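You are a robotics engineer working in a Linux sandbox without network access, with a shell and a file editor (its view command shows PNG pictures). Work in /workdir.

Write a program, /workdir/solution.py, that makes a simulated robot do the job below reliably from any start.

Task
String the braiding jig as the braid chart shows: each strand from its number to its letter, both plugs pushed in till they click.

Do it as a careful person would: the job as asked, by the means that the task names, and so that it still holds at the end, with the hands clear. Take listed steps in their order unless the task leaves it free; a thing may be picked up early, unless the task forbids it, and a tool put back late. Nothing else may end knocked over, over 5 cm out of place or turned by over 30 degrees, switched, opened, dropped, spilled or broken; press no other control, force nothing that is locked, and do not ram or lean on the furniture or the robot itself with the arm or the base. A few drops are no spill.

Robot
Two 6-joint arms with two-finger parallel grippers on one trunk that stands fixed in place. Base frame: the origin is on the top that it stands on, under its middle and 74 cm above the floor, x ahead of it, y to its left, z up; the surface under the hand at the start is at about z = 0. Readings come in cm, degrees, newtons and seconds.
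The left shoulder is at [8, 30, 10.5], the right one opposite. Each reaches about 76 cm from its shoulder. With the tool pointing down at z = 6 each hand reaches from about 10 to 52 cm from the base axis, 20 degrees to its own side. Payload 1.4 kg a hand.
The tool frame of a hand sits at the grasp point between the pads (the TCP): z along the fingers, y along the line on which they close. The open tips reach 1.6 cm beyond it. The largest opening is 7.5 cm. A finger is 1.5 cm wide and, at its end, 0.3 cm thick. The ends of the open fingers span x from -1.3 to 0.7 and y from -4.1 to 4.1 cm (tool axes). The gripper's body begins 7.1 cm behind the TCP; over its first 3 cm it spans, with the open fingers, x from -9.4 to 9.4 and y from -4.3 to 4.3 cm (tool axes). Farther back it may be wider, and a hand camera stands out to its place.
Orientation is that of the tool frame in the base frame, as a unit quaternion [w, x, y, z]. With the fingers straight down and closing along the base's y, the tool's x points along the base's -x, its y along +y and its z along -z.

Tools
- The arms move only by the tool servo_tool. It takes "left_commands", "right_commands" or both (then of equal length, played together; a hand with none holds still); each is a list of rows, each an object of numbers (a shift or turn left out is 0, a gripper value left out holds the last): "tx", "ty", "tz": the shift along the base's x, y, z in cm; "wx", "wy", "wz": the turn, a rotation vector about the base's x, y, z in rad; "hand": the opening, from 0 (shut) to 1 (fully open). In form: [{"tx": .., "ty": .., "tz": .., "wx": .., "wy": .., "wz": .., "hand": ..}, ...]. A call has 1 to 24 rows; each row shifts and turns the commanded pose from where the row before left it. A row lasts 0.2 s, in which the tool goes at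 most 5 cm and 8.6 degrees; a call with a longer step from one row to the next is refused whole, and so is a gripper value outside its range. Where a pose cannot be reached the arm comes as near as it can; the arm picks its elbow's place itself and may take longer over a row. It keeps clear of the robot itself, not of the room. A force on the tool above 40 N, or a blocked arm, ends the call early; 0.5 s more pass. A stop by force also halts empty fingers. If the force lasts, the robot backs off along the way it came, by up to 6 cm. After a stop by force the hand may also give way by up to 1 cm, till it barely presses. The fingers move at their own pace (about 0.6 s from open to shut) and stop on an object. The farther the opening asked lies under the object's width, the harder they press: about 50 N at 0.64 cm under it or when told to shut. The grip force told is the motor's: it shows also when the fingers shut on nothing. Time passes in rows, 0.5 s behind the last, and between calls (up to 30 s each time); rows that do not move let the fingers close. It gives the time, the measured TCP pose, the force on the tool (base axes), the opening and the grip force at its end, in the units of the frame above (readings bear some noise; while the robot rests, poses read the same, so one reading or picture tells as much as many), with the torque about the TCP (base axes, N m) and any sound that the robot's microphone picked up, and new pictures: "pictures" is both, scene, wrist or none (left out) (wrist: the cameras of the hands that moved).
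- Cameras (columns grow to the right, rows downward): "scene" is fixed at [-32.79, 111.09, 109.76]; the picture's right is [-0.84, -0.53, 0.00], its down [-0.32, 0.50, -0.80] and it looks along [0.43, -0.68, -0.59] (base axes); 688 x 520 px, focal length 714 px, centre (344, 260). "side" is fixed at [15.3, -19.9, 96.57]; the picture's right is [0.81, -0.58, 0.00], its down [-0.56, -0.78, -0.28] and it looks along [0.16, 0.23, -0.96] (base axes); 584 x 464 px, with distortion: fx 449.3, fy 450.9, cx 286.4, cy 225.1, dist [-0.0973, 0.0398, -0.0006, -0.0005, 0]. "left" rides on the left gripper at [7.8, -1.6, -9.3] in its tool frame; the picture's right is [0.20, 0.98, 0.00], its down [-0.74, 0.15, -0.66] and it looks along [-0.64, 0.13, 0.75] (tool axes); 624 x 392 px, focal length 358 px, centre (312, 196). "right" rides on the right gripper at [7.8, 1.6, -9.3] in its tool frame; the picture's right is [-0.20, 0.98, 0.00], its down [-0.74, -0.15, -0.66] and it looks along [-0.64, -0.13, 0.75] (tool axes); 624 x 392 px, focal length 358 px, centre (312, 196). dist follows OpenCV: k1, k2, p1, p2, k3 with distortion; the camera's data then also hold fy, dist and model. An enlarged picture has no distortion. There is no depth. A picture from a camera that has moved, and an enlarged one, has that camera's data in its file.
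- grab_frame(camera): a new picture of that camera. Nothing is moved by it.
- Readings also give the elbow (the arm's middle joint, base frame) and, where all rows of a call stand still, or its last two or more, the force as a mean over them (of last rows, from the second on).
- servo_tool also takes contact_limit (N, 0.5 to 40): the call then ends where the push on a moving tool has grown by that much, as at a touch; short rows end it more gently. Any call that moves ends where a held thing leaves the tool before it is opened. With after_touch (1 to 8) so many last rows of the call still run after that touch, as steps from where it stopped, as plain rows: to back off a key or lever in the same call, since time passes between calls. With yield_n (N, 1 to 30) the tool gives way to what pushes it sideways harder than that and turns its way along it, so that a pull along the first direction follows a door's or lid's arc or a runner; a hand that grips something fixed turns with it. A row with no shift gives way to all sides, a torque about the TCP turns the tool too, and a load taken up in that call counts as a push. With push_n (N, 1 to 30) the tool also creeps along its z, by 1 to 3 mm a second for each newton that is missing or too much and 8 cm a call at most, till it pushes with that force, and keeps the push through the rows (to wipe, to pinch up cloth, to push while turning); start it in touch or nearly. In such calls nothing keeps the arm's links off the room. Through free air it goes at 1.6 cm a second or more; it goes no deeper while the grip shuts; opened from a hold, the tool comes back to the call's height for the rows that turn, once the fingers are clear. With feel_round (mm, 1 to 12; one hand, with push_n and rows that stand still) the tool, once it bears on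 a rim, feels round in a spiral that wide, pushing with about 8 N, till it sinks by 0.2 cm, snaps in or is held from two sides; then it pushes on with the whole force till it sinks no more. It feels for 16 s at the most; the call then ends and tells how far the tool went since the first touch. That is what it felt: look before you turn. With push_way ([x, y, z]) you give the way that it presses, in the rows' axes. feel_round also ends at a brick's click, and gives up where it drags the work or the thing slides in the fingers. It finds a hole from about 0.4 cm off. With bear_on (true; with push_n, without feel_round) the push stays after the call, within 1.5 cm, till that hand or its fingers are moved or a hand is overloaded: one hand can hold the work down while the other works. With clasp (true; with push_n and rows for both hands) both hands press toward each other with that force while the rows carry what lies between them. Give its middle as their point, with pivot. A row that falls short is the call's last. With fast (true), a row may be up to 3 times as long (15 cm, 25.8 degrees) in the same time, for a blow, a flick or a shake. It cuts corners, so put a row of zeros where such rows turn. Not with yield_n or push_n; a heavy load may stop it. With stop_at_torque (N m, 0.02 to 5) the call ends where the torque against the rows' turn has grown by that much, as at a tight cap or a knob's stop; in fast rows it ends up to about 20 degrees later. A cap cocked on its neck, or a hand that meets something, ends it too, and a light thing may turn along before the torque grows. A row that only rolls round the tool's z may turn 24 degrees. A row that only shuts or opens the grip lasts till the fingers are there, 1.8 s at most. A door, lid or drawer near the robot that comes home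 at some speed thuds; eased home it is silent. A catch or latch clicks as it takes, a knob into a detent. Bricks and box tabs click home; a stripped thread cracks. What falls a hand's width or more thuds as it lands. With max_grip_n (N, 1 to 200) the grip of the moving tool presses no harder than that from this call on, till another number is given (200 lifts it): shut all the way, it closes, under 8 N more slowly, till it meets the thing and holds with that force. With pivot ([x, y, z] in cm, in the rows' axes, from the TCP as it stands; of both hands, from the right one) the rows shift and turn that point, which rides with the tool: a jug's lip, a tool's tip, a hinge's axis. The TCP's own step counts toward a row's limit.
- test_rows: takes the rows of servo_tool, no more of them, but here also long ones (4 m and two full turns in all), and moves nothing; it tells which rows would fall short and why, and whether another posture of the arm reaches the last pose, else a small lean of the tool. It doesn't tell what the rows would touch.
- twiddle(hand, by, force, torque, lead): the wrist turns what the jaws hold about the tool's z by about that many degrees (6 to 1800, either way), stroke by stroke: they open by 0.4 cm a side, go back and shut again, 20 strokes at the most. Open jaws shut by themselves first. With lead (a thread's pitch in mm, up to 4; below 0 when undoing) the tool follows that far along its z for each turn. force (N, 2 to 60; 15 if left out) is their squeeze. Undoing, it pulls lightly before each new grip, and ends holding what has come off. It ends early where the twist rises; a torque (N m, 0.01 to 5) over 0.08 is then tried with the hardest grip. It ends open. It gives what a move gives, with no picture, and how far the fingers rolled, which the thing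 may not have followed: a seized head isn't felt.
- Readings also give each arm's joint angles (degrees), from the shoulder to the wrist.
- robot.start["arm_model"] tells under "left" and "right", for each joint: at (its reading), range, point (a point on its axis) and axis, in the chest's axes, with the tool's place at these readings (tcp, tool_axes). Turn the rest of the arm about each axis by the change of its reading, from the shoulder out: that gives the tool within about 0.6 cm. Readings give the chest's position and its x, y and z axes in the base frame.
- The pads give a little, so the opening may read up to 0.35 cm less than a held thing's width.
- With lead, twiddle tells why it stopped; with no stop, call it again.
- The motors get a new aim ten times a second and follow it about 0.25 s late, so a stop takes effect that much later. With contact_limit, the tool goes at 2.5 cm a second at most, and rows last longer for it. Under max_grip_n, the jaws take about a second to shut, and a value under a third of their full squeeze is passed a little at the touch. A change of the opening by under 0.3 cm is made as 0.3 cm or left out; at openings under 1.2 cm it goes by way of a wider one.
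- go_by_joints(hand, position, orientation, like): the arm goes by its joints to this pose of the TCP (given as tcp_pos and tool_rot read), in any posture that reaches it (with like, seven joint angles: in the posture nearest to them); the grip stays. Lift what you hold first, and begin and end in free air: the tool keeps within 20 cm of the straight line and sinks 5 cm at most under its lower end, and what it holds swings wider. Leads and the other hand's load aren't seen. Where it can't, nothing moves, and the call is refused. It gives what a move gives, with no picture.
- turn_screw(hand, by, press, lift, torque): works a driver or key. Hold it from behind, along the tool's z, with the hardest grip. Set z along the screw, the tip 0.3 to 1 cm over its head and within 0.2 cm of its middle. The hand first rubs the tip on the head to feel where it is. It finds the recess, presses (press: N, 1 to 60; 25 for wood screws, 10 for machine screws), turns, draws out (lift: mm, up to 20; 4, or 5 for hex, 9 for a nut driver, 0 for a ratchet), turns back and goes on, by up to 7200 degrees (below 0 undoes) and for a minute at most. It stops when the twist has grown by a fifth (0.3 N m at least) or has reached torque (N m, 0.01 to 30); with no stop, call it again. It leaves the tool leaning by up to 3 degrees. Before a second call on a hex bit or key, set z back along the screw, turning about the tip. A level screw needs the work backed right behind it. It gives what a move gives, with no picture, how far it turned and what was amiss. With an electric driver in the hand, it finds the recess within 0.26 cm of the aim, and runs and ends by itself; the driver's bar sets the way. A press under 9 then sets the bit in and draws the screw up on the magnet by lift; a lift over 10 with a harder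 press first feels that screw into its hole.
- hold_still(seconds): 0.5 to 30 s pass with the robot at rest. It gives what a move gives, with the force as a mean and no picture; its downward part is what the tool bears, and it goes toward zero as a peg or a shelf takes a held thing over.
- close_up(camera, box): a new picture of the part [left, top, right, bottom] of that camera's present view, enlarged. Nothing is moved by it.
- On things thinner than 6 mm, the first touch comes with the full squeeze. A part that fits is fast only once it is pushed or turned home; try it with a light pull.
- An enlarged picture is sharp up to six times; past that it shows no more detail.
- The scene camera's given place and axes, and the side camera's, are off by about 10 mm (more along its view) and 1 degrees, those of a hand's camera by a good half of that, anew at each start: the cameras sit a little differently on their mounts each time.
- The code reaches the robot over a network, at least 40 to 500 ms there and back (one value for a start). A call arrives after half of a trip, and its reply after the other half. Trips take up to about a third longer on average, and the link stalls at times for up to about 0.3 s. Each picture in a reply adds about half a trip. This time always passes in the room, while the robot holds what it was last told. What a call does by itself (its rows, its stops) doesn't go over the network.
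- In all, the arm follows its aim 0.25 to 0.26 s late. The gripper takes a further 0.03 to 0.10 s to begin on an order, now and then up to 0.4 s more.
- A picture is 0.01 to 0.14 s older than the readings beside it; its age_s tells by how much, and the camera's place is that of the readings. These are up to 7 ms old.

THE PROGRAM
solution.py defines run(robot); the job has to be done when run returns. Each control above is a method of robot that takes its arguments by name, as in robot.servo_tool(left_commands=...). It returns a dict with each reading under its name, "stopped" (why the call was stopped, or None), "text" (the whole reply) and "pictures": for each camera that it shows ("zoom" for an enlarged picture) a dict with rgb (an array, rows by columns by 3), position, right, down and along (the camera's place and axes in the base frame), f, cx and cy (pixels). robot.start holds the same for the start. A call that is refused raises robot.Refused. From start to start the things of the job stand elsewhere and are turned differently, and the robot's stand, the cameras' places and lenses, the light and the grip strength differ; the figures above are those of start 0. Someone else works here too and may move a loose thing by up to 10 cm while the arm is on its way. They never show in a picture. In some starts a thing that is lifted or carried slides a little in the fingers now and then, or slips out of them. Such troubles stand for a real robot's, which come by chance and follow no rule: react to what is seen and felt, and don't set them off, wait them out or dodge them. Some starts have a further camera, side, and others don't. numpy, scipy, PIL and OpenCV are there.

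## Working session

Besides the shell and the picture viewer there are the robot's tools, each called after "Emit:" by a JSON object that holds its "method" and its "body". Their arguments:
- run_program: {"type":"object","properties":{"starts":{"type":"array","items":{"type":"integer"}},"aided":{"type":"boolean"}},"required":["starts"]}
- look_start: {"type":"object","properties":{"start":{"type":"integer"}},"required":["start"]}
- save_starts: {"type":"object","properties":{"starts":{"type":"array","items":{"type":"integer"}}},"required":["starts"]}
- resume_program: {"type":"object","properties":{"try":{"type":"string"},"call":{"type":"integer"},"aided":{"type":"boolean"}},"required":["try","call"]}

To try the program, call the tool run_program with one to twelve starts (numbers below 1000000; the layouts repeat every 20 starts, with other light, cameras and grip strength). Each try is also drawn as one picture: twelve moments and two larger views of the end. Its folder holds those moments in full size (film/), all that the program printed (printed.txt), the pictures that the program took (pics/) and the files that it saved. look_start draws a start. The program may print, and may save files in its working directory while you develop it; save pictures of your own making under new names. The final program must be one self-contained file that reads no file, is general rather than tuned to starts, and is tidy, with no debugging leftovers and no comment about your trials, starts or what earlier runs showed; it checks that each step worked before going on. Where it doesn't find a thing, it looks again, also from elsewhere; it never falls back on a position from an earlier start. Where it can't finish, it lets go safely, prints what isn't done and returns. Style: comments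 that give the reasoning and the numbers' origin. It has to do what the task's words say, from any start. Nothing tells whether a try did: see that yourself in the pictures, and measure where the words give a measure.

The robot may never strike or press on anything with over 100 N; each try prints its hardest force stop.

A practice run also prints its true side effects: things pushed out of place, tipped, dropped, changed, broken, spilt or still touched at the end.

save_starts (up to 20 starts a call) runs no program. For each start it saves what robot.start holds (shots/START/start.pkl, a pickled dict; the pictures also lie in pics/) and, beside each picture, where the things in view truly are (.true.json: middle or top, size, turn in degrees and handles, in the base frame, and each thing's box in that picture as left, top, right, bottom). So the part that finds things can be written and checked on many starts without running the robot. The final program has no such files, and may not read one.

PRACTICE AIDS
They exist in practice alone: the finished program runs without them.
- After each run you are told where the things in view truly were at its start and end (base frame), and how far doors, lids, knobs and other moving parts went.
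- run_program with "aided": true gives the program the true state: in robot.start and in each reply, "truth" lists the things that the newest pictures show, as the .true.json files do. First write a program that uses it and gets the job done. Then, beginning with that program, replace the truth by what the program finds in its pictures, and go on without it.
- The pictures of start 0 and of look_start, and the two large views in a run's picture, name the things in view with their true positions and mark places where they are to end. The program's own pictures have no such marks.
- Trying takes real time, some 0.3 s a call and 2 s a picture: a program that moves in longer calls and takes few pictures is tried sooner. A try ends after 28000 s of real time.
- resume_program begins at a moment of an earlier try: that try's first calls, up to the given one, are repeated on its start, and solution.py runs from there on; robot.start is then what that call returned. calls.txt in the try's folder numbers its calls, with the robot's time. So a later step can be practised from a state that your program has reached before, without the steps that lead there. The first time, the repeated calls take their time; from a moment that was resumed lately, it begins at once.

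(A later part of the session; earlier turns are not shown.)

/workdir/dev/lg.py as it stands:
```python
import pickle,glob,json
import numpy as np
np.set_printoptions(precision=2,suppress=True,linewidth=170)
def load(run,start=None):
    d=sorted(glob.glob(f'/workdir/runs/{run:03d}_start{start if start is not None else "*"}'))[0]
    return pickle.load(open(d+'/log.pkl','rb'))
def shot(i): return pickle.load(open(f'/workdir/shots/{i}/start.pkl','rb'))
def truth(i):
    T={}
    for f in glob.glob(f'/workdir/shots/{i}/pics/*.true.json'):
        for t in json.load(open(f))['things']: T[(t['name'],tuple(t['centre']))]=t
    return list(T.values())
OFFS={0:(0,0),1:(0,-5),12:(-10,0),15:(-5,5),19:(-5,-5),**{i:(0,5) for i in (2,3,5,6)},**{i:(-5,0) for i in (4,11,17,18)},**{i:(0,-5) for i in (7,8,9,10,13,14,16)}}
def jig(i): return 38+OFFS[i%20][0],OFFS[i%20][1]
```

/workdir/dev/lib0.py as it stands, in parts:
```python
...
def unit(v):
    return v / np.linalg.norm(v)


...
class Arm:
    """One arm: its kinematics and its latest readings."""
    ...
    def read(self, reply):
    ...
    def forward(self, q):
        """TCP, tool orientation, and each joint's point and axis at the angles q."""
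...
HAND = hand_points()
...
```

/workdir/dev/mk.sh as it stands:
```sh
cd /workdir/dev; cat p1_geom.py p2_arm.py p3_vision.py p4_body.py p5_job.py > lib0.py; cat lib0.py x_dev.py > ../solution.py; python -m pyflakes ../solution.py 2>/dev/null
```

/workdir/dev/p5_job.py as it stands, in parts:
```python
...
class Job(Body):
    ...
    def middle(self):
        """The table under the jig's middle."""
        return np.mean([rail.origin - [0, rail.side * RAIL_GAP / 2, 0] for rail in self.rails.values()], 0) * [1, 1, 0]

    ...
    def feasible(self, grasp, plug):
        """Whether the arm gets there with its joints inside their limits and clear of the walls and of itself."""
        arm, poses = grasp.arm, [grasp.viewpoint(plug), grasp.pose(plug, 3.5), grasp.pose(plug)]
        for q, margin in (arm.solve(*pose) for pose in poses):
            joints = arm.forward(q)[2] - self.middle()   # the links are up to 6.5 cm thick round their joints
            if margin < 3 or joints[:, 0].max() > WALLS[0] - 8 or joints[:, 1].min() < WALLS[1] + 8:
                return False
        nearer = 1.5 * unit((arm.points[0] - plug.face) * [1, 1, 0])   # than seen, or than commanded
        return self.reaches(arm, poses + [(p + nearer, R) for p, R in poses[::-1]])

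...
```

```bash
cd /workdir/dev; cat > t_lean2.py <<'E'
from dbg import *
np.set_printoptions(precision=1,suppress=True,linewidth=200)
for run,st in ((19,8),(22,39),(26,66)):
    L=load(run,st); A=[Arm(L[0][3],n) for n in ('left','right')]
    print('##',run,st,jig(st))
    for i,e in enumerate(L):
        if 'leant on' in e[3].get('text',''):
            a=A[0 if 'left forearm' in e[3]['text'] else 1]; a.read(e[3])
            print(i,[l for l in e[3]['text'].split('\n') if 'leant' in l or 'stopped' in l]); print('  p',a.p,'q',np.degrees(a.q),np.round(a.forward(a.q)[2],1).tolist())
# least elbow y of the right arm, from the jig's middle, per run
import glob
out=[]
for d in sorted(glob.glob('/workdir/runs/02[1-6]_start*')):
    st=int(d.split('start')[1]); 
    try: L=pickle.load(open(d+'/log.pkl','rb'))
    except Exception: continue
    E=np.array([e[3]['right_elbow']+[e[3]['right_joint angles'][0],e[3]['right_joint angles'][1]] for e in L if 'right_elbow' in e[3]])
    k=E[:,1].argmin(); out.append((E[k,1]-jig(st)[1],d[-13:],E[k]))
for o in sorted(out,key=lambda o:o[0])[:12]: print(round(o[0],1),o[1],o[2])
E
python t_lean2.py
cp ../solution.py /tmp/dev_sol.py
cat > ../solution.py <<'E'
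import cv2
def run(robot):
    for c in ('scene','side'):
        try:
            o=robot.grab_frame(camera=c)
            if c=='scene':
                robot.close_up(camera='scene',box=[380,0,688,232])
        except Exception as e: print(c,e)
    print(robot.start['right_elbow'])
E
```

```text
## 19 8 (38, -5)
146 ['the right forearm leant on something, up to 15 N', 'stopped in row 24 (right hand): the arm was blocked; the commanded pose is now the measured one']
  p [ 44.1 -44.9  13.2] q [-24.3  37.3  52.9  83.4  81.5  -4.5] [[6.0, -30.0, 6.4], [7.8, -30.8, 10.5], [22.4, -37.4, 31.5], [44.7, -47.5, 37.4], [49.1, -49.5, 30.5], [46.1, -47.5, 26.6]]
150 ['the right forearm leant on something, up to 16 N', 'stopped in row 24 (right hand): the arm was blocked; the commanded pose is now the measured one']
  p [ 44.5 -44.5  12.7] q [-24.1  38.6  52.   83.5  80.3  -5. ] [[6.0, -30.0, 6.4], [7.8, -30.8, 10.5], [22.9, -37.5, 31.1], [45.3, -47.6, 36.9], [49.5, -49.5, 29.9], [46.5, -47.5, 26.1]]
## 22 39 (33, -5)
217 ['the left forearm leant on something, up to 8 N']
  p [50.5 30.4  3.9] q [-3.7 52.3 48.8 77.2 80.3 -4.1] [[6.0, 30.0, 6.4], [8.0, 30.1, 10.5], [28.8, 31.5, 26.7], [54.0, 33.1, 27.8], [58.1, 33.4, 20.5], [54.3, 32.5, 17.0]]
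## 26 66 (38, 5)
285 ['the right forearm leant on something, up to 22 N', 'stopped in row 7 (right hand): the arm was blocked (forearm on something outside); the commanded pose is now the measured one']
  p [ 10.8 -16.3   9.7] q [ 51.9 -25.2 131.   75.2  87.8  66.3] [[6.0, -30.0, 6.4], [7.2, -28.4, 10.5], [0.3, -37.3, 34.4], [15.8, -17.4, 33.5], [18.2, -14.4, 26.0], [15.6, -17.5, 22.6]]
-42.3 s/026_start66 [  0.3 -37.3  34.4  51.9 -25.2]
-41.9 s/021_start22 [  0.7 -36.9  34.6  52.4 -23.9]
-41.9 s/024_start23 [ -0.9 -36.9  34.1  45.2 -26.5]
-41.9 s/025_start42 [  0.8 -36.9  34.7  52.9 -23.8]
-41.8 s/026_start62 [  0.7 -36.8  34.7  52.1 -23.6]
-41.2 s/022_start35 [ -2.  -36.2  33.9  38.  -27.4]
-40.8 s/021_start26 [ -1.2 -35.8  34.4  38.8 -25.3]
-40.7 s/026_start63 [ -0.4 -35.7  34.7  41.9 -23.6]
-40.6 s/026_start72 [ -3.1 -40.6  31.5  49.4 -37.2]
-40.5 s/025_start55 [  1.2 -35.5  35.2  49.2 -20.6]
-40.4 s/024_start52 [ -3.1 -40.4  31.6  49.  -36.8]
-40.3 s/025_start58 [  3.3 -40.3  33.7  75.2 -28.5]
```

Emit:
{"method": "resume_program", "body": {"try": "026_start66", "call": 285}}

```text
start 66: the program ran to its end; ended at 471 s after 3 calls; force stops 0; side effects: none; picture: runs/027_start66/film.png
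truly, at the start (base frame, cm): orange strand middle [31.0, 24.6, 0.4]; orange cord plug middle [18.5, 26.1, 0.7], turned -99.0 degrees; orange cord plug middle [43.3, 22.1, 0.7], turned -99.0 degrees; green strand middle [24.9, -19.6, 0.4]; green cord plug middle [13.0, -15.8, 0.7], turned -105.0 degrees; green cord plug middle [37.2, -22.4, 0.7], turned -105.0 degrees; blue strand middle [27.1, 33.3, 0.4]; blue cord plug middle [15.1, 37.1, 0.7], turned -110.0 degrees; blue cord plug middle [38.7, 28.4, 0.7], turned -110.0 degrees; yellow strand middle [37.0, -12.7, 0.4]; yellow cord plug middle [24.7, -10.4, 0.7], turned -98.0 degrees; yellow cord plug middle [49.6, -13.9, 0.7], turned -98.0 degrees; round bead middle [37.5, 48.5, 0.9], turned -73.0 degrees; hex bead middle [30.5, 48.5, 0.8], turned -5.0 degrees; brass stopper middle [37.5, 55.5, 0.8], turned 90.0 degrees; hex bead middle [44.5, 55.5, 0.8], turned -39.0 degrees
truly, at the end (base frame, cm): orange strand middle [40.9, 4.8, 2.6]; orange cord plug middle [43.5, 15.3, 3.3], turned -180.0 degrees; orange cord plug middle [35.5, -4.4, 3.2], turned 179.0 degrees; green strand middle [24.9, -19.6, 0.4]; green cord plug middle [13.0, -15.8, 0.7], turned -105.0 degrees; green cord plug middle [37.2, -22.4, 0.7], turned -105.0 degrees; blue strand middle [35.7, 5.1, 2.3]; blue cord plug middle [35.6, 15.3, 3.3], turned -179.0 degrees; blue cord plug middle [31.5, -4.4, 3.2], turned 180.0 degrees; yellow strand middle [37.0, 6.1, 2.4]; yellow cord plug middle [39.5, -4.4, 3.3], turned 1.0 degrees; yellow cord plug middle [31.5, 15.3, 3.2], turned -1.0 degrees; hex bead middle [30.5, 48.5, 0.8], turned -5.0 degrees; round bead middle [37.5, 48.5, 0.9], turned -73.0 degrees; round bead middle [30.5, 55.5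, 0.9], turned 29.0 degrees; brass stopper middle [37.5, 55.5, 0.8], turned 90.0 degrees
[0.3, -37.31, 34.4]
```

```bash
cd /workdir/dev; cp /tmp/dev_sol.py ../solution.py; ls /workdir/runs/027_start66/pics; python - <<'E'
import cv2,glob,numpy as np
F=sorted(glob.glob('/workdir/runs/027_start66/pics/*.png'))
ims=[cv2.imread(f) for f in F[-3:]]
H=max(i.shape[0] for i in ims)
cv2.imwrite('/workdir/tmp/m.png',np.hstack([np.pad(i,((0,H-i.shape[0]),(0,0),(0,0))) for i in ims])); print(F[-3:],[i.shape for i in ims])
E
```

```text
326_right.json
326_right.png
327_scene.json
327_scene.png
328_zoom.json
328_zoom.png
329_side.json
329_side.png
['/workdir/runs/027_start66/pics/327_scene.png', '/workdir/runs/027_start66/pics/328_zoom.png', '/workdir/runs/027_start66/pics/329_side.png'] [(520, 688, 3), (520, 688, 3), (464, 584, 3)]
```

View /workdir/tmp/m.png

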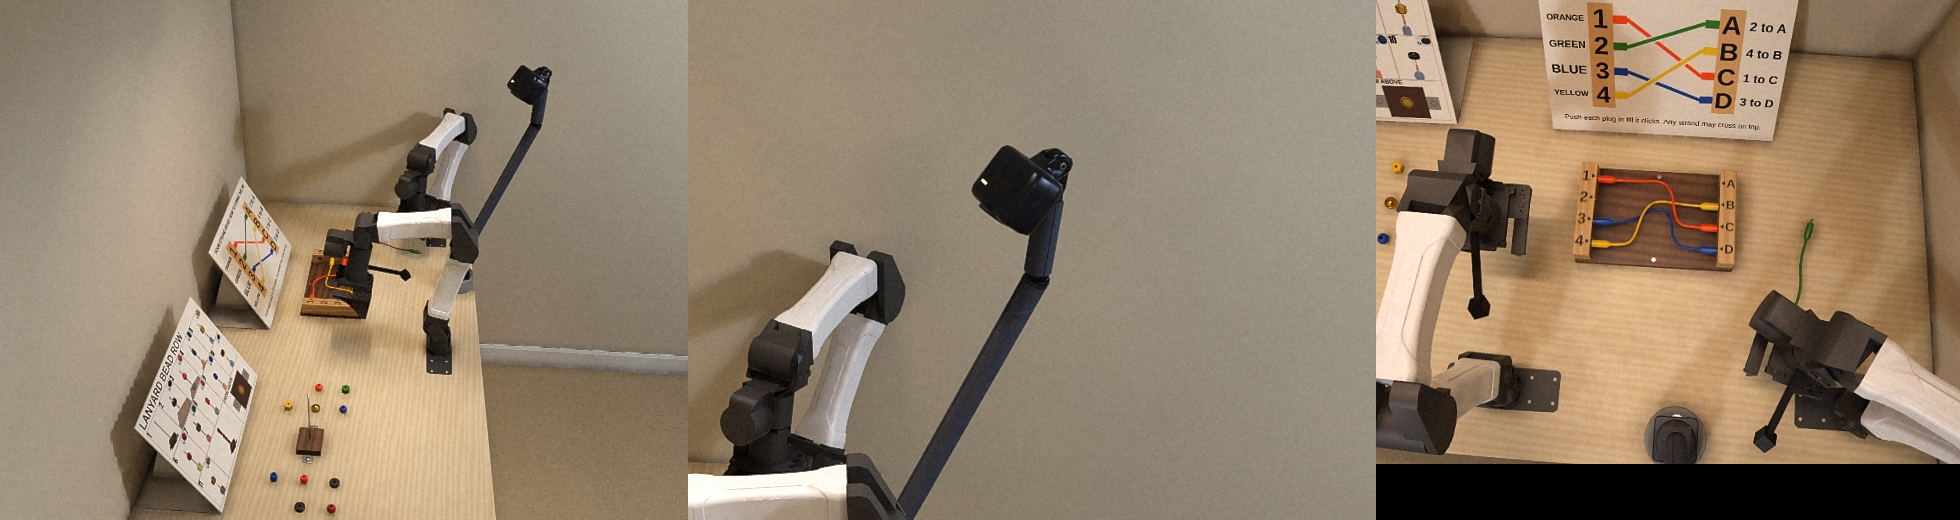

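```bash
cd /workdir/dev; cat > t_wall.py <<'E'
# t_wall.py glob : least gaps to the walls (true jig place), along joint-linear paths between the readings
from dbg import *
import glob,sys,re
np.set_printoptions(precision=1,suppress=True,linewidth=200)
rows=[]
for d in sorted(glob.glob('/workdir/runs/'+sys.argv[1]+'_start*')):
    st=int(d.split('start')[1])
    try: L=pickle.load(open(d+'/log.pkl','rb'))
    except Exception: continue
    mid=np.r_[jig(st),0]
    for name in ('left','right'):
        a=Arm(L[0][3],name); q0=a.q
        for i,e in enumerate(L):
            if e[1]!='servo_tool' or name+'_commands' not in e[2]: continue
            a.read(e[3])
            for s in np.linspace(0,1,7)[1:]:
                p,R,J,_=a.forward(q0+s*(a.q-q0)); J=J-mid
                rear=J[2]+4*unit(J[2]-J[3]); H=HAND[-54:]@R.T+p-mid
                rows.append((d[-14:].split('/')[-1],name,i,s,rear[1]+51-5.6,J[3:,1].min()+51-6.5,H[:,1].min()+51,35-J[:,0].max()-6.5,p))
            q0=a.q
for k,what in ((4,'elbow-side'),(5,'wrist-side'),(6,'hand-side'),(7,'front')):
    print('##',what); seen=set()
    for r in sorted(rows,key=lambda r:r[k]):
        key=(r[0],r[2]//12)
        if key in seen: continue
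        seen.add(key); print('  ',round(r[k],1),r[0],r[1],r[2],round(r[3],2),r[8])
        if len(seen)>=(int(sys.argv[2]) if k==4 else 4): break
E
python t_wall.py '02[1-6]' 30
```

```text
## elbow-side
   -0.0 026_start66 right 285 1.0 [ 10.8 -16.3   9.7]
   0.3 025_start42 right 300 1.0 [ 11.3 -14.8   9.9]
   0.3 021_start22 right 197 1.0 [ 11.2 -14.9   9.7]
   0.5 026_start62 right 199 1.0 [ 11.6 -14.7   9.9]
   0.6 024_start23 right 201 1.0 [ 15.  -18.3   9.4]
   1.3 025_start58 right 72 1.0 [  7.7 -16.2   9.8]
   1.7 022_start35 right 253 1.0 [ 15.5 -19.8   9.5]
   2.0 026_start63 right 234 1.0 [ 15.6 -18.3   9.2]
   2.1 025_start55 right 11 1.0 [ 26.8 -10.2  24.2]
   2.1 022_start35 right 12 1.0 [26.9 -9.9 24.3]
   2.2 026_start72 right 12 1.0 [ 21.4 -16.   24.3]
   2.3 021_start26 right 330 0.5 [ 12.5 -16.3   7.2]
   2.4 024_start52 right 12 1.0 [ 21.7 -16.2  24.1]
   2.5 024_start25 right 185 1.0 [ 12.5 -10.9   9.6]
   2.6 026_start65 right 219 1.0 [ 12.7 -10.8   9.5]
   2.7 025_start42 right 177 1.0 [ 10.8 -11.5   9.9]
   2.7 024_start32 right 11 1.0 [ 21.8 -16.2  24.3]
   2.7 021_start26 right 340 1.0 [ 21.3 -17.2  29.2]
   2.7 026_start62 right 213 1.0 [ 20.7 -15.2  29.5]
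   2.7 022_start32 right 11 1.0 [ 21.9 -16.2  24.3]
   2.8 026_start66 right 317 1.0 [ 21.3 -17.   29.3]
   2.9 025_start42 right 188 1.0 [ 20.4 -11.9  29.3]
   3.0 025_start42 right 315 1.0 [ 21.1 -14.9  29.5]
   3.0 021_start22 right 212 1.0 [ 21.  -15.   29.5]
   3.1 024_start23 right 212 1.0 [ 21.6 -17.7  29.2]
   3.1 026_start63 right 245 1.0 [ 21.6 -17.6  29.3]
   3.1 022_start35 right 205 1.0 [ 20.9 -11.8  29.1]
   3.5 025_start55 right 14 0.17 [ 28.4 -13.6  22. ]
   3.6 022_start35 right 264 1.0 [ 22.3 -18.9  29.1]
   3.6 025_start55 right 200 1.0 [ 21.3 -11.   29. ]
## wrist-side
   6.1 025_start42 right 159 1.0 [ 23.9 -28.2  13.1]
   6.2 025_start55 right 216 1.0 [ 24.  -28.1  13. ]
   6.3 025_start42 right 169 1.0 [ 23.9 -28.   12.7]
   6.5 026_start62 right 1 1.0 [ 24.  -28.2  13. ]
## hand-side
   4.5 021_start26 right 8 0.5 [ 25.9 -30.9  13.5]
   4.5 022_start35 right 8 0.5 [ 26.  -30.8  13.5]
   4.6 021_start22 right 8 0.5 [ 26.  -30.8  13.5]
   4.6 024_start25 right 8 0.5 [ 25.9 -30.8  13.5]
## front
   2.2 022_start31 right 738 1.0 [ 50.4 -28.5   3.6]
   2.6 022_start32 right 1750 0.83 [ 45.6 -30.1   4.3]
   2.7 022_start32 right 1752 0.17 [ 45.4 -29.9   1.6]
   2.9 024_start52 right 276 1.0 [ 45.1 -36.    4.5]
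```

```bash
cd /workdir/dev; python - <<'E'
s=open('p5_job.py').read()
old="""            joints = arm.forward(q)[2] - self.middle()   # the links are up to 6.5 cm thick round their joints
"""
new="""            joints = arm.forward(q)[2] - self.middle()   # the links are up to 6.5 cm thick round their joints
            joints[2] += 4 * unit(joints[2] - joints[3])   # and the forearm's housing juts out behind the elbow
"""
assert s.count(old)==1
open('p5_job.py','w').write(s.replace(old,new))
E
sh mk.sh; grep -n -A12 "def feasible" p5_job.py
```

```text
255:    def feasible(self, grasp, plug):
256-        """Whether the arm gets there with its joints inside their limits and clear of the walls and of itself."""
257-        arm, poses = grasp.arm, [grasp.viewpoint(plug), grasp.pose(plug, 3.5), grasp.pose(plug)]
258-        for q, margin in (arm.solve(*pose) for pose in poses):
259-            joints = arm.forward(q)[2] - self.middle()   # the links are up to 6.5 cm thick round their joints
260-            joints[2] += 4 * unit(joints[2] - joints[3])   # and the forearm's housing juts out behind the elbow
261-            if margin < 3 or joints[:, 0].max() > WALLS[0] - 8 or joints[:, 1].min() < WALLS[1] + 8:
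262-                return False
263-        nearer = 1.5 * unit((arm.points[0] - plug.face) * [1, 1, 0])   # than seen, or than commanded
264-        return self.reaches(arm, poses + [(p + nearer, R) for p, R in poses[::-1]])
265-
266-    def places_before_jig(self, colour, grasp):
267-        """Places for the free plug of a strand that is seated at one end: at its cord's length, pointing away."""
```

Emit:
{"method": "run_program", "body": {"starts": [66,82,83,85,86,75,78,70,73,74,76,77]}}

```text
start 66: the program ran to its end; ended at 534 s after 319 calls; force stops 0; side effects: none; picture: runs/028_start66/film.png
truly, at the start (base frame, cm): orange strand middle [31.0, 24.6, 0.4]; orange cord plug middle [18.5, 26.1, 0.7], turned -99.0 degrees; orange cord plug middle [43.3, 22.1, 0.7], turned -99.0 degrees; green strand middle [24.9, -19.6, 0.4]; green cord plug middle [13.0, -15.8, 0.7], turned -105.0 degrees; green cord plug middle [37.2, -22.4, 0.7], turned -105.0 degrees; blue strand middle [27.1, 33.3, 0.4]; blue cord plug middle [15.1, 37.1, 0.7], turned -110.0 degrees; blue cord plug middle [38.7, 28.4, 0.7], turned -110.0 degrees; yellow strand middle [37.0, -12.7, 0.4]; yellow cord plug middle [24.7, -10.4, 0.7], turned -98.0 degrees; yellow cord plug middle [49.6, -13.9, 0.7], turned -98.0 degrees; round bead middle [37.5, 48.5, 0.9], turned -73.0 degrees; hex bead middle [30.5, 48.5, 0.8], turned -5.0 degrees; brass stopper middle [37.5, 55.5, 0.8], turned 90.0 degrees; hex bead middle [44.5, 55.5, 0.8], turned -39.0 degrees
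truly, at the end (base frame, cm): orange strand middle [40.8, 4.8, 2.5]; orange cord plug middle [43.5, 15.3, 3.3], turned -180.0 degrees; orange cord plug middle [35.5, -4.4, 3.3], turned -180.0 degrees; green strand middle [43.6, 6.0, 2.5]; green cord plug middle [43.5, -4.4, 3.3], turned 0.0 degrees; green cord plug middle [39.5, 15.3, 3.2], turned 1.0 degrees; blue strand middle [35.6, 5.0, 2.3]; blue cord plug middle [35.5, 15.4, 3.3], turned -180.0 degrees; blue cord plug middle [31.5, -4.4, 3.2], turned 179.0 degrees; yellow strand middle [37.0, 6.1, 2.5]; yellow cord plug middle [39.5, -4.4, 3.3], turned 0.0 degrees; yellow cord plug middle [31.5, 15.3, 3.2], turned 0.0 degrees; hex bead middle [30.5, 48.5, 0.8], turned -5.0 degrees; round bead middle [37.5, 48.5, 0.9], turned -73.0 degrees; round bead middle [30.5, 55.5, 0.9], turned 29.0 degrees; brass stopper middle [37.5, 55.5, 0.8], turned 90.0 degrees
All eight plugs have clicked into the sockets that the chart shows.
seated 8 {'blue': 3, 'yellow': 2, 'orange': 2, 'green': 2}

start 82: the program ran to its end; ended at 554 s after 276 calls; force stops 0; side effects: none; picture: runs/028_start82/film.png
truly, at the start (base frame, cm): orange strand middle [28.9, 27.2, 0.4]; orange cord plug middle [16.3, 26.1, 0.7], turned -87.0 degrees; orange cord plug middle [41.5, 27.3, 0.7], turned -87.0 degrees; green strand middle [24.1, -20.6, 0.4]; green cord plug middle [12.8, -15.2, 0.7], turned -113.0 degrees; green cord plug middle [35.9, -25.1, 0.7], turned -113.0 degrees; blue strand middle [25.5, 20.7, 0.4]; blue cord plug middle [13.1, 18.5, 0.7], turned -82.0 degrees; blue cord plug middle [38.1, 21.9, 0.7], turned -82.0 degrees; yellow strand middle [38.3, -18.0, 0.4]; yellow cord plug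 middle [26.5, -13.7, 0.7], turned -107.0 degrees; yellow cord plug middle [50.5, -21.2, 0.7], turned -107.0 degrees; round bead middle [37.5, 48.5, 0.9], turned -73.0 degrees; hex bead middle [30.5, 48.5, 0.8], turned -5.0 degrees; braid chart middle [63.7, 6.2, 13.3], turned -91.0 degrees; bead leaflet middle [63.9, 66.5, 13.3], turned -90.0 degrees
truly, at the end (base frame, cm): orange strand middle [40.8, 4.9, 2.4]; orange cord plug middle [43.5, 15.4, 3.3], turned -180.0 degrees; orange cord plug middle [35.5, -4.4, 3.3], turned 179.0 degrees; green strand middle [43.6, 6.0, 2.6]; green cord plug middle [43.5, -4.3, 3.3], turned 0.0 degrees; green cord plug middle [39.5, 15.4, 3.3], turned 0.0 degrees; blue strand middle [35.6, 5.0, 2.3]; blue cord plug middle [35.5, 15.4, 3.3], turned -179.0 degrees; blue cord plug middle [31.5, -4.4, 3.3], turned -180.0 degrees; yellow strand middle [37.0, 6.2, 2.4]; yellow cord plug middle [39.5, -4.4, 3.3], turned 0.0 degrees; yellow cord plug middle [31.5, 15.4, 3.3], turned 1.0 degrees; hex bead middle [30.5, 48.5, 0.8], turned -5.0 degrees; round bead middle [37.5, 48.5, 0.9], turned -73.0 degrees; round bead middle [30.5, 55.5, 0.9], turned 29.0 degrees; brass stopper middle [37.5, 55.5, 0.8], turned 90.0 degrees
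All eight plugs have clicked into the sockets that the chart shows.
seated 8 {'blue': 3, 'yellow': 2, 'orange': 2, 'green': 2}

start 83: the program ran to its end; ended at 540 s after 295 calls; force stops 0; side effects: none; picture: runs/028_start83/film.png
truly, at the start (base frame, cm): orange strand middle [30.7, 28.1, 1.2]; orange cord plug middle [18.7, 31.5, 0.7], turned -110.0 degrees; orange cord plug middle [43.2, 26.2, 0.7], turned -94.0 degrees; green strand middle [30.0, -20.1, 0.4]; green cord plug middle [17.5, -18.4, 0.7], turned -95.0 degrees; green cord plug middle [42.6, -20.7, 0.7], turned -95.0 degrees; blue strand middle [39.2, 25.6, 0.4]; blue cord plug middle [27.1, 29.1, 0.6], turned -108.0 degrees; blue cord plug middle [51.0, 21.0, 0.6], turned -110.0 degrees; yellow strand middle [42.4, -18.2, 0.4]; yellow cord plug middle [30.4, -14.4, 0.7], turned -105.0 degrees; yellow cord plug middle [54.7, -20.9, 0.7], turned -105.0 degrees; round bead middle [37.5, 48.5, 0.9], turned -73.0 degrees; hex bead middle [30.5, 48.5, 0.8], turned -5.0 degrees; brass stopper middle [37.5, 55.5, 0.8], turned 90.0 degrees; hex bead middle [44.5, 55.5, 0.8], turned -39.0 degrees
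truly, at the end (base frame, cm): orange strand middle [41.1, 4.9, 2.4]; orange cord plug middle [43.6, 15.4, 3.3], turned 23.0 degrees; orange cord plug middle [35.5, -4.4, 3.3], turned -179.0 degrees; green strand middle [43.6, 6.0, 2.6]; green cord plug middle [43.5, -4.4, 3.3], turned -1.0 degrees; green cord plug middle [39.5, 15.3, 3.2], turned 1.0 degrees; blue strand middle [35.6, 5.0, 2.3]; blue cord plug middle [35.5, 15.3, 3.3], turned -179.0 degrees; blue cord plug middle [31.5, -4.4, 3.2], turned -180.0 degrees; yellow strand middle [36.9, 6.2, 2.6]; yellow cord plug middle [39.5, -4.4, 3.3], turned 1.0 degrees; yellow cord plug middle [31.5, 15.4, 3.3], turned 0.0 degrees; hex bead middle [30.5, 48.5, 0.8], turned -5.0 degrees; round bead middle [37.5, 48.5, 0.9], turned -73.0 degrees; round bead middle [30.5, 55.5, 0.9], turned 29.0 degrees; brass stopper middle [37.5, 55.5, 0.8], turned 90.0 degrees
All eight plugs have clicked into the sockets that the chart shows.
seated 8 {'orange': 2, 'blue': 4, 'yellow': 2, 'green': 2}

start 85: the program ran to its end; ended at 544 s after 263 calls; force stops 0; side effects: none; picture: runs/028_start85/film.png
truly, at the start (base frame, cm): orange strand middle [28.4, 22.8, 0.4]; orange cord plug middle [16.1, 19.9, 0.7], turned -79.0 degrees; orange cord plug middle [40.8, 24.5, 0.7], turned -79.0 degrees; green strand middle [24.8, -17.6, 0.4]; green cord plug middle [14.2, -10.8, 0.6], turned -120.0 degrees; green cord plug middle [36.0, -23.4, 0.6], turned -120.0 degrees; blue strand middle [39.1, 34.2, 0.4]; blue cord plug middle [26.6, 35.7, 0.7], turned -99.0 degrees; blue cord plug middle [51.4, 31.7, 0.7], turned -99.0 degrees; yellow strand middle [36.8, -17.0, 0.4]; yellow cord plug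 middle [25.5, -22.6, 0.7], turned -61.0 degrees; yellow cord plug middle [47.6, -10.5, 0.6], turned -61.0 degrees; round bead middle [37.5, 48.5, 0.9], turned -73.0 degrees; hex bead middle [30.5, 48.5, 0.8], turned -5.0 degrees; brass stopper middle [37.5, 55.5, 0.8], turned 90.0 degrees; hex bead middle [44.5, 55.5, 0.8], turned -39.0 degrees
truly, at the end (base frame, cm): orange strand middle [40.9, 4.9, 2.4]; orange cord plug middle [43.5, 15.4, 3.3], turned -180.0 degrees; orange cord plug middle [35.5, -4.4, 3.2], turned 178.0 degrees; green strand middle [43.6, 5.9, 2.6]; green cord plug middle [43.5, -4.4, 3.3], turned 0.0 degrees; green cord plug middle [39.5, 15.4, 3.2], turned 1.0 degrees; blue strand middle [35.6, 5.0, 2.3]; blue cord plug middle [35.5, 15.3, 3.3], turned -179.0 degrees; blue cord plug middle [31.5, -4.4, 3.3], turned 179.0 degrees; yellow strand middle [36.9, 6.1, 2.4]; yellow cord plug middle [39.5, -4.4, 3.3], turned 0.0 degrees; yellow cord plug middle [31.5, 15.4, 3.3], turned 2.0 degrees; hex bead middle [30.5, 48.5, 0.8], turned -5.0 degrees; round bead middle [37.5, 48.5, 0.9], turned -73.0 degrees; round bead middle [30.5, 55.5, 0.9], turned 29.0 degrees; brass stopper middle [37.5, 55.5, 0.8], turned 90.0 degrees
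All eight plugs have clicked into the sockets that the chart shows.
seated 8 {'blue': 3, 'yellow': 2, 'orange': 2, 'green': 2}

start 86: the program ran to its end; ended at 736 s after 355 calls; force stops 0; side effects: none; picture: runs/028_start86/film.png
truly, at the start (base frame, cm): orange strand middle [31.0, 24.6, 0.4]; orange cord plug middle [18.5, 26.1, 0.7], turned -99.0 degrees; orange cord plug middle [43.3, 22.1, 0.7], turned -99.0 degrees; green strand middle [24.9, -19.6, 0.4]; green cord plug middle [13.0, -15.8, 0.7], turned -105.0 degrees; green cord plug middle [37.2, -22.4, 0.7], turned -105.0 degrees; blue strand middle [27.1, 33.3, 0.4]; blue cord plug middle [15.1, 37.1, 0.7], turned -110.0 degrees; blue cord plug middle [38.7, 28.4, 0.7], turned -110.0 degrees; yellow strand middle [37.0, -12.7, 0.4]; yellow cord plug middle [24.7, -10.4, 0.7], turned -98.0 degrees; yellow cord plug middle [49.6, -13.9, 0.7], turned -98.0 degrees; round bead middle [37.5, 48.5, 0.9], turned -73.0 degrees; hex bead middle [30.5, 48.5, 0.8], turned -5.0 degrees; brass stopper middle [37.5, 55.5, 0.8], turned 90.0 degrees; hex bead middle [44.5, 55.5, 0.8], turned -39.0 degrees
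truly, at the end (base frame, cm): orange strand middle [40.9, 4.8, 2.4]; orange cord plug middle [43.5, 15.3, 3.3], turned -180.0 degrees; orange cord plug middle [35.5, -4.4, 3.2], turned 179.0 degrees; green strand middle [43.6, 6.0, 2.5]; green cord plug middle [43.5, -4.4, 3.3], turned -1.0 degrees; green cord plug middle [39.5, 15.3, 3.2], turned 1.0 degrees; blue strand middle [35.6, 5.0, 2.5]; blue cord plug middle [35.5, 15.3, 3.3], turned -179.0 degrees; blue cord plug middle [31.5, -4.4, 3.3], turned -180.0 degrees; yellow strand middle [37.0, 6.1, 2.5]; yellow cord plug middle [39.5, -4.4, 3.3], turned 0.0 degrees; yellow cord plug middle [31.5, 15.3, 3.2], turned 0.0 degrees; hex bead middle [30.5, 48.5, 0.8], turned -5.0 degrees; round bead middle [37.5, 48.5, 0.9], turned -73.0 degrees; round bead middle [30.5, 55.5, 0.9], turned 29.0 degrees; brass stopper middle [37.5, 55.5, 0.8], turned 90.0 degrees
All eight plugs have clicked into the sockets that the chart shows.
seated 8 {'blue': 4, 'yellow': 2, 'orange': 2, 'green': 2}

start 75: the program ran to its end; ended at 688 s after 371 calls; force stops 0; side effects: none; picture: runs/028_start75/film.png
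truly, at the start (base frame, cm): orange strand middle [23.8, 21.0, 0.6]; orange cord plug middle [12.4, 15.5, 0.7], turned 118.0 degrees; orange cord plug middle [34.4, 27.7, 0.7], turned 120.0 degrees; green strand middle [29.4, -22.3, 0.4]; green cord plug middle [17.2, -19.5, 0.7], turned -100.0 degrees; green cord plug middle [41.9, -24.0, 0.7], turned -100.0 degrees; blue strand middle [31.0, 25.9, 0.4]; blue cord plug middle [18.9, 29.4, 0.7], turned -108.0 degrees; blue cord plug middle [42.7, 21.4, 0.7], turned -109.0 degrees; yellow strand middle [33.2, -13.6, 0.4]; yellow cord plug middle [21.1, -9.9, 0.7], turned -104.0 degrees; yellow cord plug middle [45.5, -16.1, 0.7], turned -104.0 degrees; round bead middle [32.5, 48.5, 0.9], turned -73.0 degrees; hex bead middle [25.5, 48.5, 0.8], turned -5.0 degrees; hex bead middle [39.5, 55.5, 0.8], turned -39.0 degrees; brass stopper middle [32.5, 55.5, 0.8], turned 90.0 degrees
truly, at the end (base frame, cm): orange strand middle [33.2, 6.1, 2.4]; orange cord plug middle [38.5, 15.3, 3.2], turned -2.0 degrees; orange cord plug middle [30.5, -4.4, 3.2], turned 1.0 degrees; green strand middle [38.4, 5.9, 2.4]; green cord plug middle [38.5, -4.4, 3.3], turned 0.0 degrees; green cord plug middle [34.5, 15.4, 3.3], turned 1.0 degrees; blue strand middle [30.3, 5.1, 2.8]; blue cord plug middle [30.6, 15.3, 3.2], turned -3.0 degrees; blue cord plug middle [26.5, -4.4, 3.3], turned 46.0 degrees; yellow strand middle [29.3, 4.8, 3.5]; yellow cord plug middle [26.5, 15.3, 3.2], turned 179.0 degrees; yellow cord plug middle [34.5, -4.4, 3.3], turned 179.0 degrees; hex bead middle [25.5, 48.5, 0.8], turned -5.0 degrees; round bead middle [32.5, 48.5, 0.9], turned -73.0 degrees; round bead middle [25.5, 55.5, 0.9], turned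 29.0 degrees; brass stopper middle [32.5, 55.5, 0.8], turned 90.0 degrees
All eight plugs have clicked into the sockets that the chart shows.
seated 8 {'orange': 2, 'blue': 4, 'yellow': 3, 'green': 2}

start 78: the program ran to its end; ended at 555 s after 356 calls; force stops 0; side effects: none; picture: runs/028_start78/film.png
truly, at the start (base frame, cm): orange strand middle [21.6, 18.4, 0.4]; orange cord plug middle [9.1, 16.6, 0.7], turned -84.0 degrees; orange cord plug middle [34.2, 19.1, 0.7], turned -84.0 degrees; green strand middle [26.8, -27.7, 0.4]; green cord plug middle [14.4, -30.0, 0.7], turned -77.0 degrees; green cord plug middle [38.9, -24.3, 0.7], turned -77.0 degrees; blue strand middle [28.6, 29.8, 0.4]; blue cord plug middle [17.8, 23.2, 0.7], turned -61.0 degrees; blue cord plug middle [39.8, 35.3, 0.7], turned -61.0 degrees; yellow strand middle [32.8, -17.2, 0.4]; yellow cord plug middle [20.3, -18.6, 0.7], turned -81.0 degrees; yellow cord plug middle [45.1, -14.6, 0.7], turned -81.0 degrees; round bead middle [32.5, 43.5, 0.9], turned -73.0 degrees; hex bead middle [25.5, 43.5, 0.8], turned -5.0 degrees; hex bead middle [39.5, 50.5, 0.8], turned -39.0 degrees; brass stopper middle [32.5, 50.5, 0.8], turned 90.0 degrees
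truly, at the end (base frame, cm): orange strand middle [35.8, -0.1, 2.5]; orange cord plug middle [38.5, 10.4, 3.3], turned -180.0 degrees; orange cord plug middle [30.5, -9.4, 3.3], turned 179.0 degrees; green strand middle [38.6, 1.0, 2.6]; green cord plug middle [38.5, -9.4, 3.3], turned 0.0 degrees; green cord plug middle [34.5, 10.4, 3.3], turned 0.0 degrees; blue strand middle [30.6, 0.0, 2.2]; blue cord plug middle [30.5, 10.4, 3.3], turned -180.0 degrees; blue cord plug middle [26.5, -9.3, 3.2], turned 179.0 degrees; yellow strand middle [31.9, 1.1, 2.5]; yellow cord plug middle [34.5, -9.3, 3.3], turned 1.0 degrees; yellow cord plug middle [26.5, 10.4, 3.3], turned 0.0 degrees; hex bead middle [25.5, 43.5, 0.8], turned -5.0 degrees; round bead middle [32.5, 43.5, 0.9], turned -73.0 degrees; round bead middle [25.5, 50.5, 0.9], turned 29.0 degrees; brass stopper middle [32.5, 50.5, 0.8], turned 90.0 degrees
All eight plugs have clicked into the sockets that the chart shows.
seated 8 {'blue': 2, 'yellow': 2, 'orange': 3, 'green': 3}

start 70: the program ran to its end; ended at 588 s after 246 calls; force stops 0; side effects: none; picture: runs/028_start70/film.png
truly, at the start (base frame, cm): orange strand middle [26.5, 9.1, 0.4]; orange cord plug middle [15.2, 3.8, 0.7], turned -66.0 degrees; orange cord plug middle [38.6, 12.5, 0.7], turned -75.0 degrees; green strand middle [49.0, -30.2, 0.4]; green cord plug middle [36.5, -29.2, 0.7], turned -92.0 degrees; green cord plug middle [61.6, -30.1, 0.7], turned -92.0 degrees; blue strand middle [27.6, 17.3, 0.4]; blue cord plug middle [15.1, 15.6, 0.7], turned -85.0 degrees; blue cord plug middle [40.1, 17.8, 0.7], turned -85.0 degrees; yellow strand middle [26.6, -17.2, 0.4]; yellow cord plug middle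 [15.5, -11.4, 0.6], turned -116.0 degrees; yellow cord plug middle [38.3, -21.6, 0.6], turned -112.0 degrees; round bead middle [37.5, 38.5, 0.9], turned -73.0 degrees; hex bead middle [30.5, 38.5, 0.8], turned -5.0 degrees; brass stopper middle [37.5, 45.5, 0.8], turned 90.0 degrees; hex bead middle [44.5, 45.5, 0.8], turned -39.0 degrees
truly, at the end (base frame, cm): orange strand middle [41.0, -5.2, 2.5]; orange cord plug middle [43.5, 5.3, 3.3], turned 180.0 degrees; orange cord plug middle [35.5, -14.4, 3.3], turned 180.0 degrees; green strand middle [43.6, -4.0, 2.6]; green cord plug middle [43.5, -14.3, 3.3], turned -1.0 degrees; green cord plug middle [39.5, 5.4, 3.3], turned 0.0 degrees; blue strand middle [35.6, -5.0, 2.2]; blue cord plug middle [35.5, 5.4, 3.3], turned -179.0 degrees; blue cord plug middle [31.5, -14.3, 3.2], turned 179.0 degrees; yellow strand middle [37.0, -3.8, 2.6]; yellow cord plug middle [39.5, -14.4, 3.3], turned 0.0 degrees; yellow cord plug middle [31.5, 5.4, 3.3], turned 0.0 degrees; hex bead middle [30.5, 38.5, 0.8], turned -5.0 degrees; round bead middle [37.5, 38.5, 0.9], turned -73.0 degrees; braid chart middle [64.5, -5.6, 13.3], turned -89.0 degrees
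All eight plugs have clicked into the sockets that the chart shows.
seated 8 {'blue': 2, 'yellow': 2, 'orange': 2, 'green': 2}

start 73: the program ran to its end; ended at 514 s after 263 calls; force stops 0; side effects: none; picture: runs/028_start73/film.png
truly, at the start (base frame, cm): orange strand middle [32.3, 12.0, 0.4]; orange cord plug middle [20.5, 7.8, 0.7], turned -71.0 degrees; orange cord plug middle [44.6, 14.5, 0.7], turned -78.0 degrees; green strand middle [37.7, -33.0, 0.4]; green cord plug middle [25.3, -30.8, 0.7], turned -98.0 degrees; green cord plug middle [50.2, -34.1, 0.7], turned -98.0 degrees; blue strand middle [27.0, 13.8, 0.5]; blue cord plug middle [14.8, 17.2, 0.7], turned -109.0 degrees; blue cord plug middle [39.1, 10.3, 0.7], turned -101.0 degrees; yellow strand middle [37.6, -24.7, 0.4]; yellow cord plug middle [25.1, -23.4, 0.7], turned -94.0 degrees; yellow cord plug middle [50.2, -25.0, 0.7], turned -94.0 degrees; round bead middle [37.5, 38.5, 0.9], turned -73.0 degrees; hex bead middle [30.5, 38.5, 0.8], turned -5.0 degrees; brass stopper middle [37.5, 45.5, 0.8], turned 90.0 degrees; hex bead middle [44.5, 45.5, 0.8], turned -39.0 degrees
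truly, at the end (base frame, cm): orange strand middle [40.8, -5.1, 2.4]; orange cord plug middle [43.5, 5.4, 3.3], turned -180.0 degrees; orange cord plug middle [35.5, -14.3, 3.2], turned 179.0 degrees; green strand middle [43.6, -4.0, 2.5]; green cord plug middle [43.5, -14.4, 3.3], turned 0.0 degrees; green cord plug middle [39.5, 5.4, 3.2], turned 0.0 degrees; blue strand middle [35.5, -5.0, 2.2]; blue cord plug middle [35.5, 5.3, 3.3], turned -179.0 degrees; blue cord plug middle [31.5, -14.3, 3.2], turned 179.0 degrees; yellow strand middle [36.9, -3.9, 2.4]; yellow cord plug middle [39.5, -14.4, 3.3], turned 0.0 degrees; yellow cord plug middle [31.5, 5.4, 3.2], turned 0.0 degrees; hex bead middle [30.5, 38.5, 0.8], turned -5.0 degrees; round bead middle [37.5, 38.5, 0.9], turned -73.0 degrees; round bead middle [30.5, 45.5, 0.9], turned 29.0 degrees; brass stopper middle [37.5, 45.5, 0.8], turned 90.0 degrees
All eight plugs have clicked into the sockets that the chart shows.
seated 8 {'blue': 3, 'yellow': 2, 'orange': 2, 'green': 2}

start 74: the program ran to its end; ended at 586 s after 330 calls; force stops 0; side effects: none; picture: runs/028_start74/film.png
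truly, at the start (base frame, cm): orange strand middle [28.9, 17.7, 0.4]; orange cord plug middle [16.5, 20.1, 0.7], turned -104.0 degrees; orange cord plug middle [41.0, 14.3, 0.7], turned -103.0 degrees; green strand middle [23.5, -28.1, 0.4]; green cord plug middle [12.8, -21.5, 0.7], turned -119.0 degrees; green cord plug middle [34.8, -33.8, 0.7], turned -119.0 degrees; blue strand middle [36.8, 18.4, 0.5]; blue cord plug middle [24.2, 17.8, 0.7], turned -89.0 degrees; blue cord plug middle [49.4, 18.0, 0.6], turned -89.0 degrees; yellow strand middle [35.3, -22.6, 0.4]; yellow cord plug middle [23.6, -17.9, 0.7], turned -110.0 degrees; yellow cord plug middle [47.3, -26.4, 0.7], turned -110.0 degrees; round bead middle [37.5, 38.5, 0.9], turned -73.0 degrees; hex bead middle [30.5, 38.5, 0.8], turned -5.0 degrees; brass stopper middle [37.5, 45.5, 0.8], turned 90.0 degrees; hex bead middle [44.5, 45.5, 0.8], turned -39.0 degrees
truly, at the end (base frame, cm): orange strand middle [40.8, -5.1, 2.5]; orange cord plug middle [43.5, 5.3, 3.3], turned -180.0 degrees; orange cord plug middle [35.5, -14.4, 3.3], turned 180.0 degrees; green strand middle [43.6, -4.0, 2.5]; green cord plug middle [43.5, -14.4, 3.3], turned 0.0 degrees; green cord plug middle [39.5, 5.3, 3.2], turned 1.0 degrees; blue strand middle [35.7, -5.0, 2.3]; blue cord plug middle [35.5, 5.3, 3.3], turned 179.0 degrees; blue cord plug middle [31.5, -14.4, 3.2], turned 180.0 degrees; yellow strand middle [37.0, -3.9, 2.5]; yellow cord plug middle [39.5, -14.4, 3.3], turned 0.0 degrees; yellow cord plug middle [31.5, 5.3, 3.2], turned -1.0 degrees; hex bead middle [30.5, 38.5, 0.8], turned -5.0 degrees; round bead middle [37.5, 38.5, 0.9], turned -73.0 degrees; brass stopper middle [37.5, 45.5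, 0.8], turned 90.0 degrees; hex bead middle [44.5, 45.5, 0.8], turned -39.0 degrees
All eight plugs have clicked into the sockets that the chart shows.
seated 8 {'blue': 3, 'yellow': 2, 'orange': 2, 'green': 3}

start 76: the program ran to its end; ended at 576 s after 254 calls; force stops 0; side effects: none; picture: runs/028_start76/film.png
truly, at the start (base frame, cm): orange strand middle [24.0, 15.4, 0.4]; orange cord plug middle [11.4, 14.7, 0.7], turned -89.0 degrees; orange cord plug middle [36.5, 15.0, 0.7], turned -89.0 degrees; green strand middle [26.8, -17.2, 0.4]; green cord plug middle [15.9, -11.0, 0.6], turned -117.0 degrees; green cord plug middle [38.4, -22.1, 0.6], turned -115.0 degrees; blue strand middle [37.0, 21.7, 0.4]; blue cord plug middle [24.5, 23.0, 0.7], turned -98.0 degrees; blue cord plug middle [49.4, 19.3, 0.7], turned -98.0 degrees; yellow strand middle [26.1, -24.9, 0.4]; yellow cord plug middle [13.9, -21.7, 0.7], turned -102.0 degrees; yellow cord plug middle [38.5, -26.9, 0.7], turned -102.0 degrees; round bead middle [37.5, 38.5, 0.9], turned -73.0 degrees; hex bead middle [30.5, 38.5, 0.8], turned -5.0 degrees; brass stopper middle [37.5, 45.5, 0.8], turned 90.0 degrees; hex bead middle [44.5, 45.5, 0.8], turned -39.0 degrees
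truly, at the end (base frame, cm): orange strand middle [40.8, -5.1, 2.4]; orange cord plug middle [43.5, 5.4, 3.3], turned -180.0 degrees; orange cord plug middle [35.5, -14.4, 3.2], turned 180.0 degrees; green strand middle [43.6, -4.0, 2.6]; green cord plug middle [43.5, -14.4, 3.3], turned -1.0 degrees; green cord plug middle [39.5, 5.4, 3.3], turned 1.0 degrees; blue strand middle [35.6, -5.0, 2.3]; blue cord plug middle [35.5, 5.4, 3.3], turned -179.0 degrees; blue cord plug middle [31.5, -14.4, 3.3], turned 180.0 degrees; yellow strand middle [36.9, -3.8, 2.4]; yellow cord plug middle [39.5, -14.3, 3.3], turned 0.0 degrees; yellow cord plug middle [31.5, 5.4, 3.3], turned 1.0 degrees; hex bead middle [30.5, 38.5, 0.8], turned -5.0 degrees; round bead middle [37.5, 38.5, 0.9], turned -73.0 degrees; round bead middle [30.5, 45.5, 0.9], turned 29.0 degrees; brass stopper middle [37.5, 45.5, 0.8], turned 90.0 degrees
All eight plugs have clicked into the sockets that the chart shows.
seated 8 {'blue': 2, 'yellow': 2, 'orange': 2, 'green': 2}

start 77: the program ran to its end; ended at 622 s after 298 calls; force stops 0; side effects: none; picture: runs/028_start77/film.png
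truly, at the start (base frame, cm): orange strand middle [29.7, 19.6, 0.5]; orange cord plug middle [17.1, 18.7, 0.6], turned -88.0 degrees; orange cord plug middle [42.3, 19.4, 0.7], turned -89.0 degrees; green strand middle [33.1, -29.5, 0.4]; green cord plug middle [20.6, -27.6, 0.7], turned -96.0 degrees; green cord plug middle [45.6, -30.3, 0.7], turned -96.0 degrees; blue strand middle [33.8, 20.5, 0.4]; blue cord plug middle [22.6, 26.2, 0.7], turned -119.0 degrees; blue cord plug middle [44.5, 13.8, 0.7], turned -119.0 degrees; yellow strand middle [35.6, -21.4, 0.4]; yellow cord plug middle [23.1, -21.2, 0.7], turned -88.0 degrees; yellow cord plug middle [48.2, -20.5, 0.7], turned -88.0 degrees; round bead middle [32.5, 43.5, 0.9], turned -73.0 degrees; hex bead middle [39.5, 50.5, 0.8], turned -39.0 degrees; brass stopper middle [32.5, 50.5, 0.8], turned 90.0 degrees; round bead middle [25.5, 50.5, 0.9], turned 29.0 degrees
truly, at the end (base frame, cm): orange strand middle [36.0, -0.1, 2.3]; orange cord plug middle [38.5, 10.4, 3.3], turned -179.0 degrees; orange cord plug middle [30.5, -9.3, 3.2], turned 178.0 degrees; green strand middle [37.0, 1.3, 2.4]; green cord plug middle [38.5, -9.4, 3.3], turned 1.0 degrees; green cord plug middle [34.4, 10.4, 3.3], turned -2.0 degrees; blue strand middle [30.6, 0.0, 2.3]; blue cord plug middle [30.6, 10.4, 3.3], turned -178.0 degrees; blue cord plug middle [26.5, -9.4, 3.3], turned 180.0 degrees; yellow strand middle [31.9, 1.2, 2.5]; yellow cord plug middle [34.5, -9.4, 3.3], turned 0.0 degrees; yellow cord plug middle [26.5, 10.4, 3.3], turned 0.0 degrees; hex bead middle [25.5, 43.5, 0.8], turned -5.0 degrees; round bead middle [32.5, 43.5, 0.9], turned -73.0 degrees; round bead middle [25.5, 50.5, 0.9],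 turned 29.0 degrees; brass stopper middle [32.5, 50.5, 0.8], turned 90.0 degrees
All eight plugs have clicked into the sockets that the chart shows.
seated 8 {'orange': 2, 'blue': 4, 'yellow': 2, 'green': 2}
```

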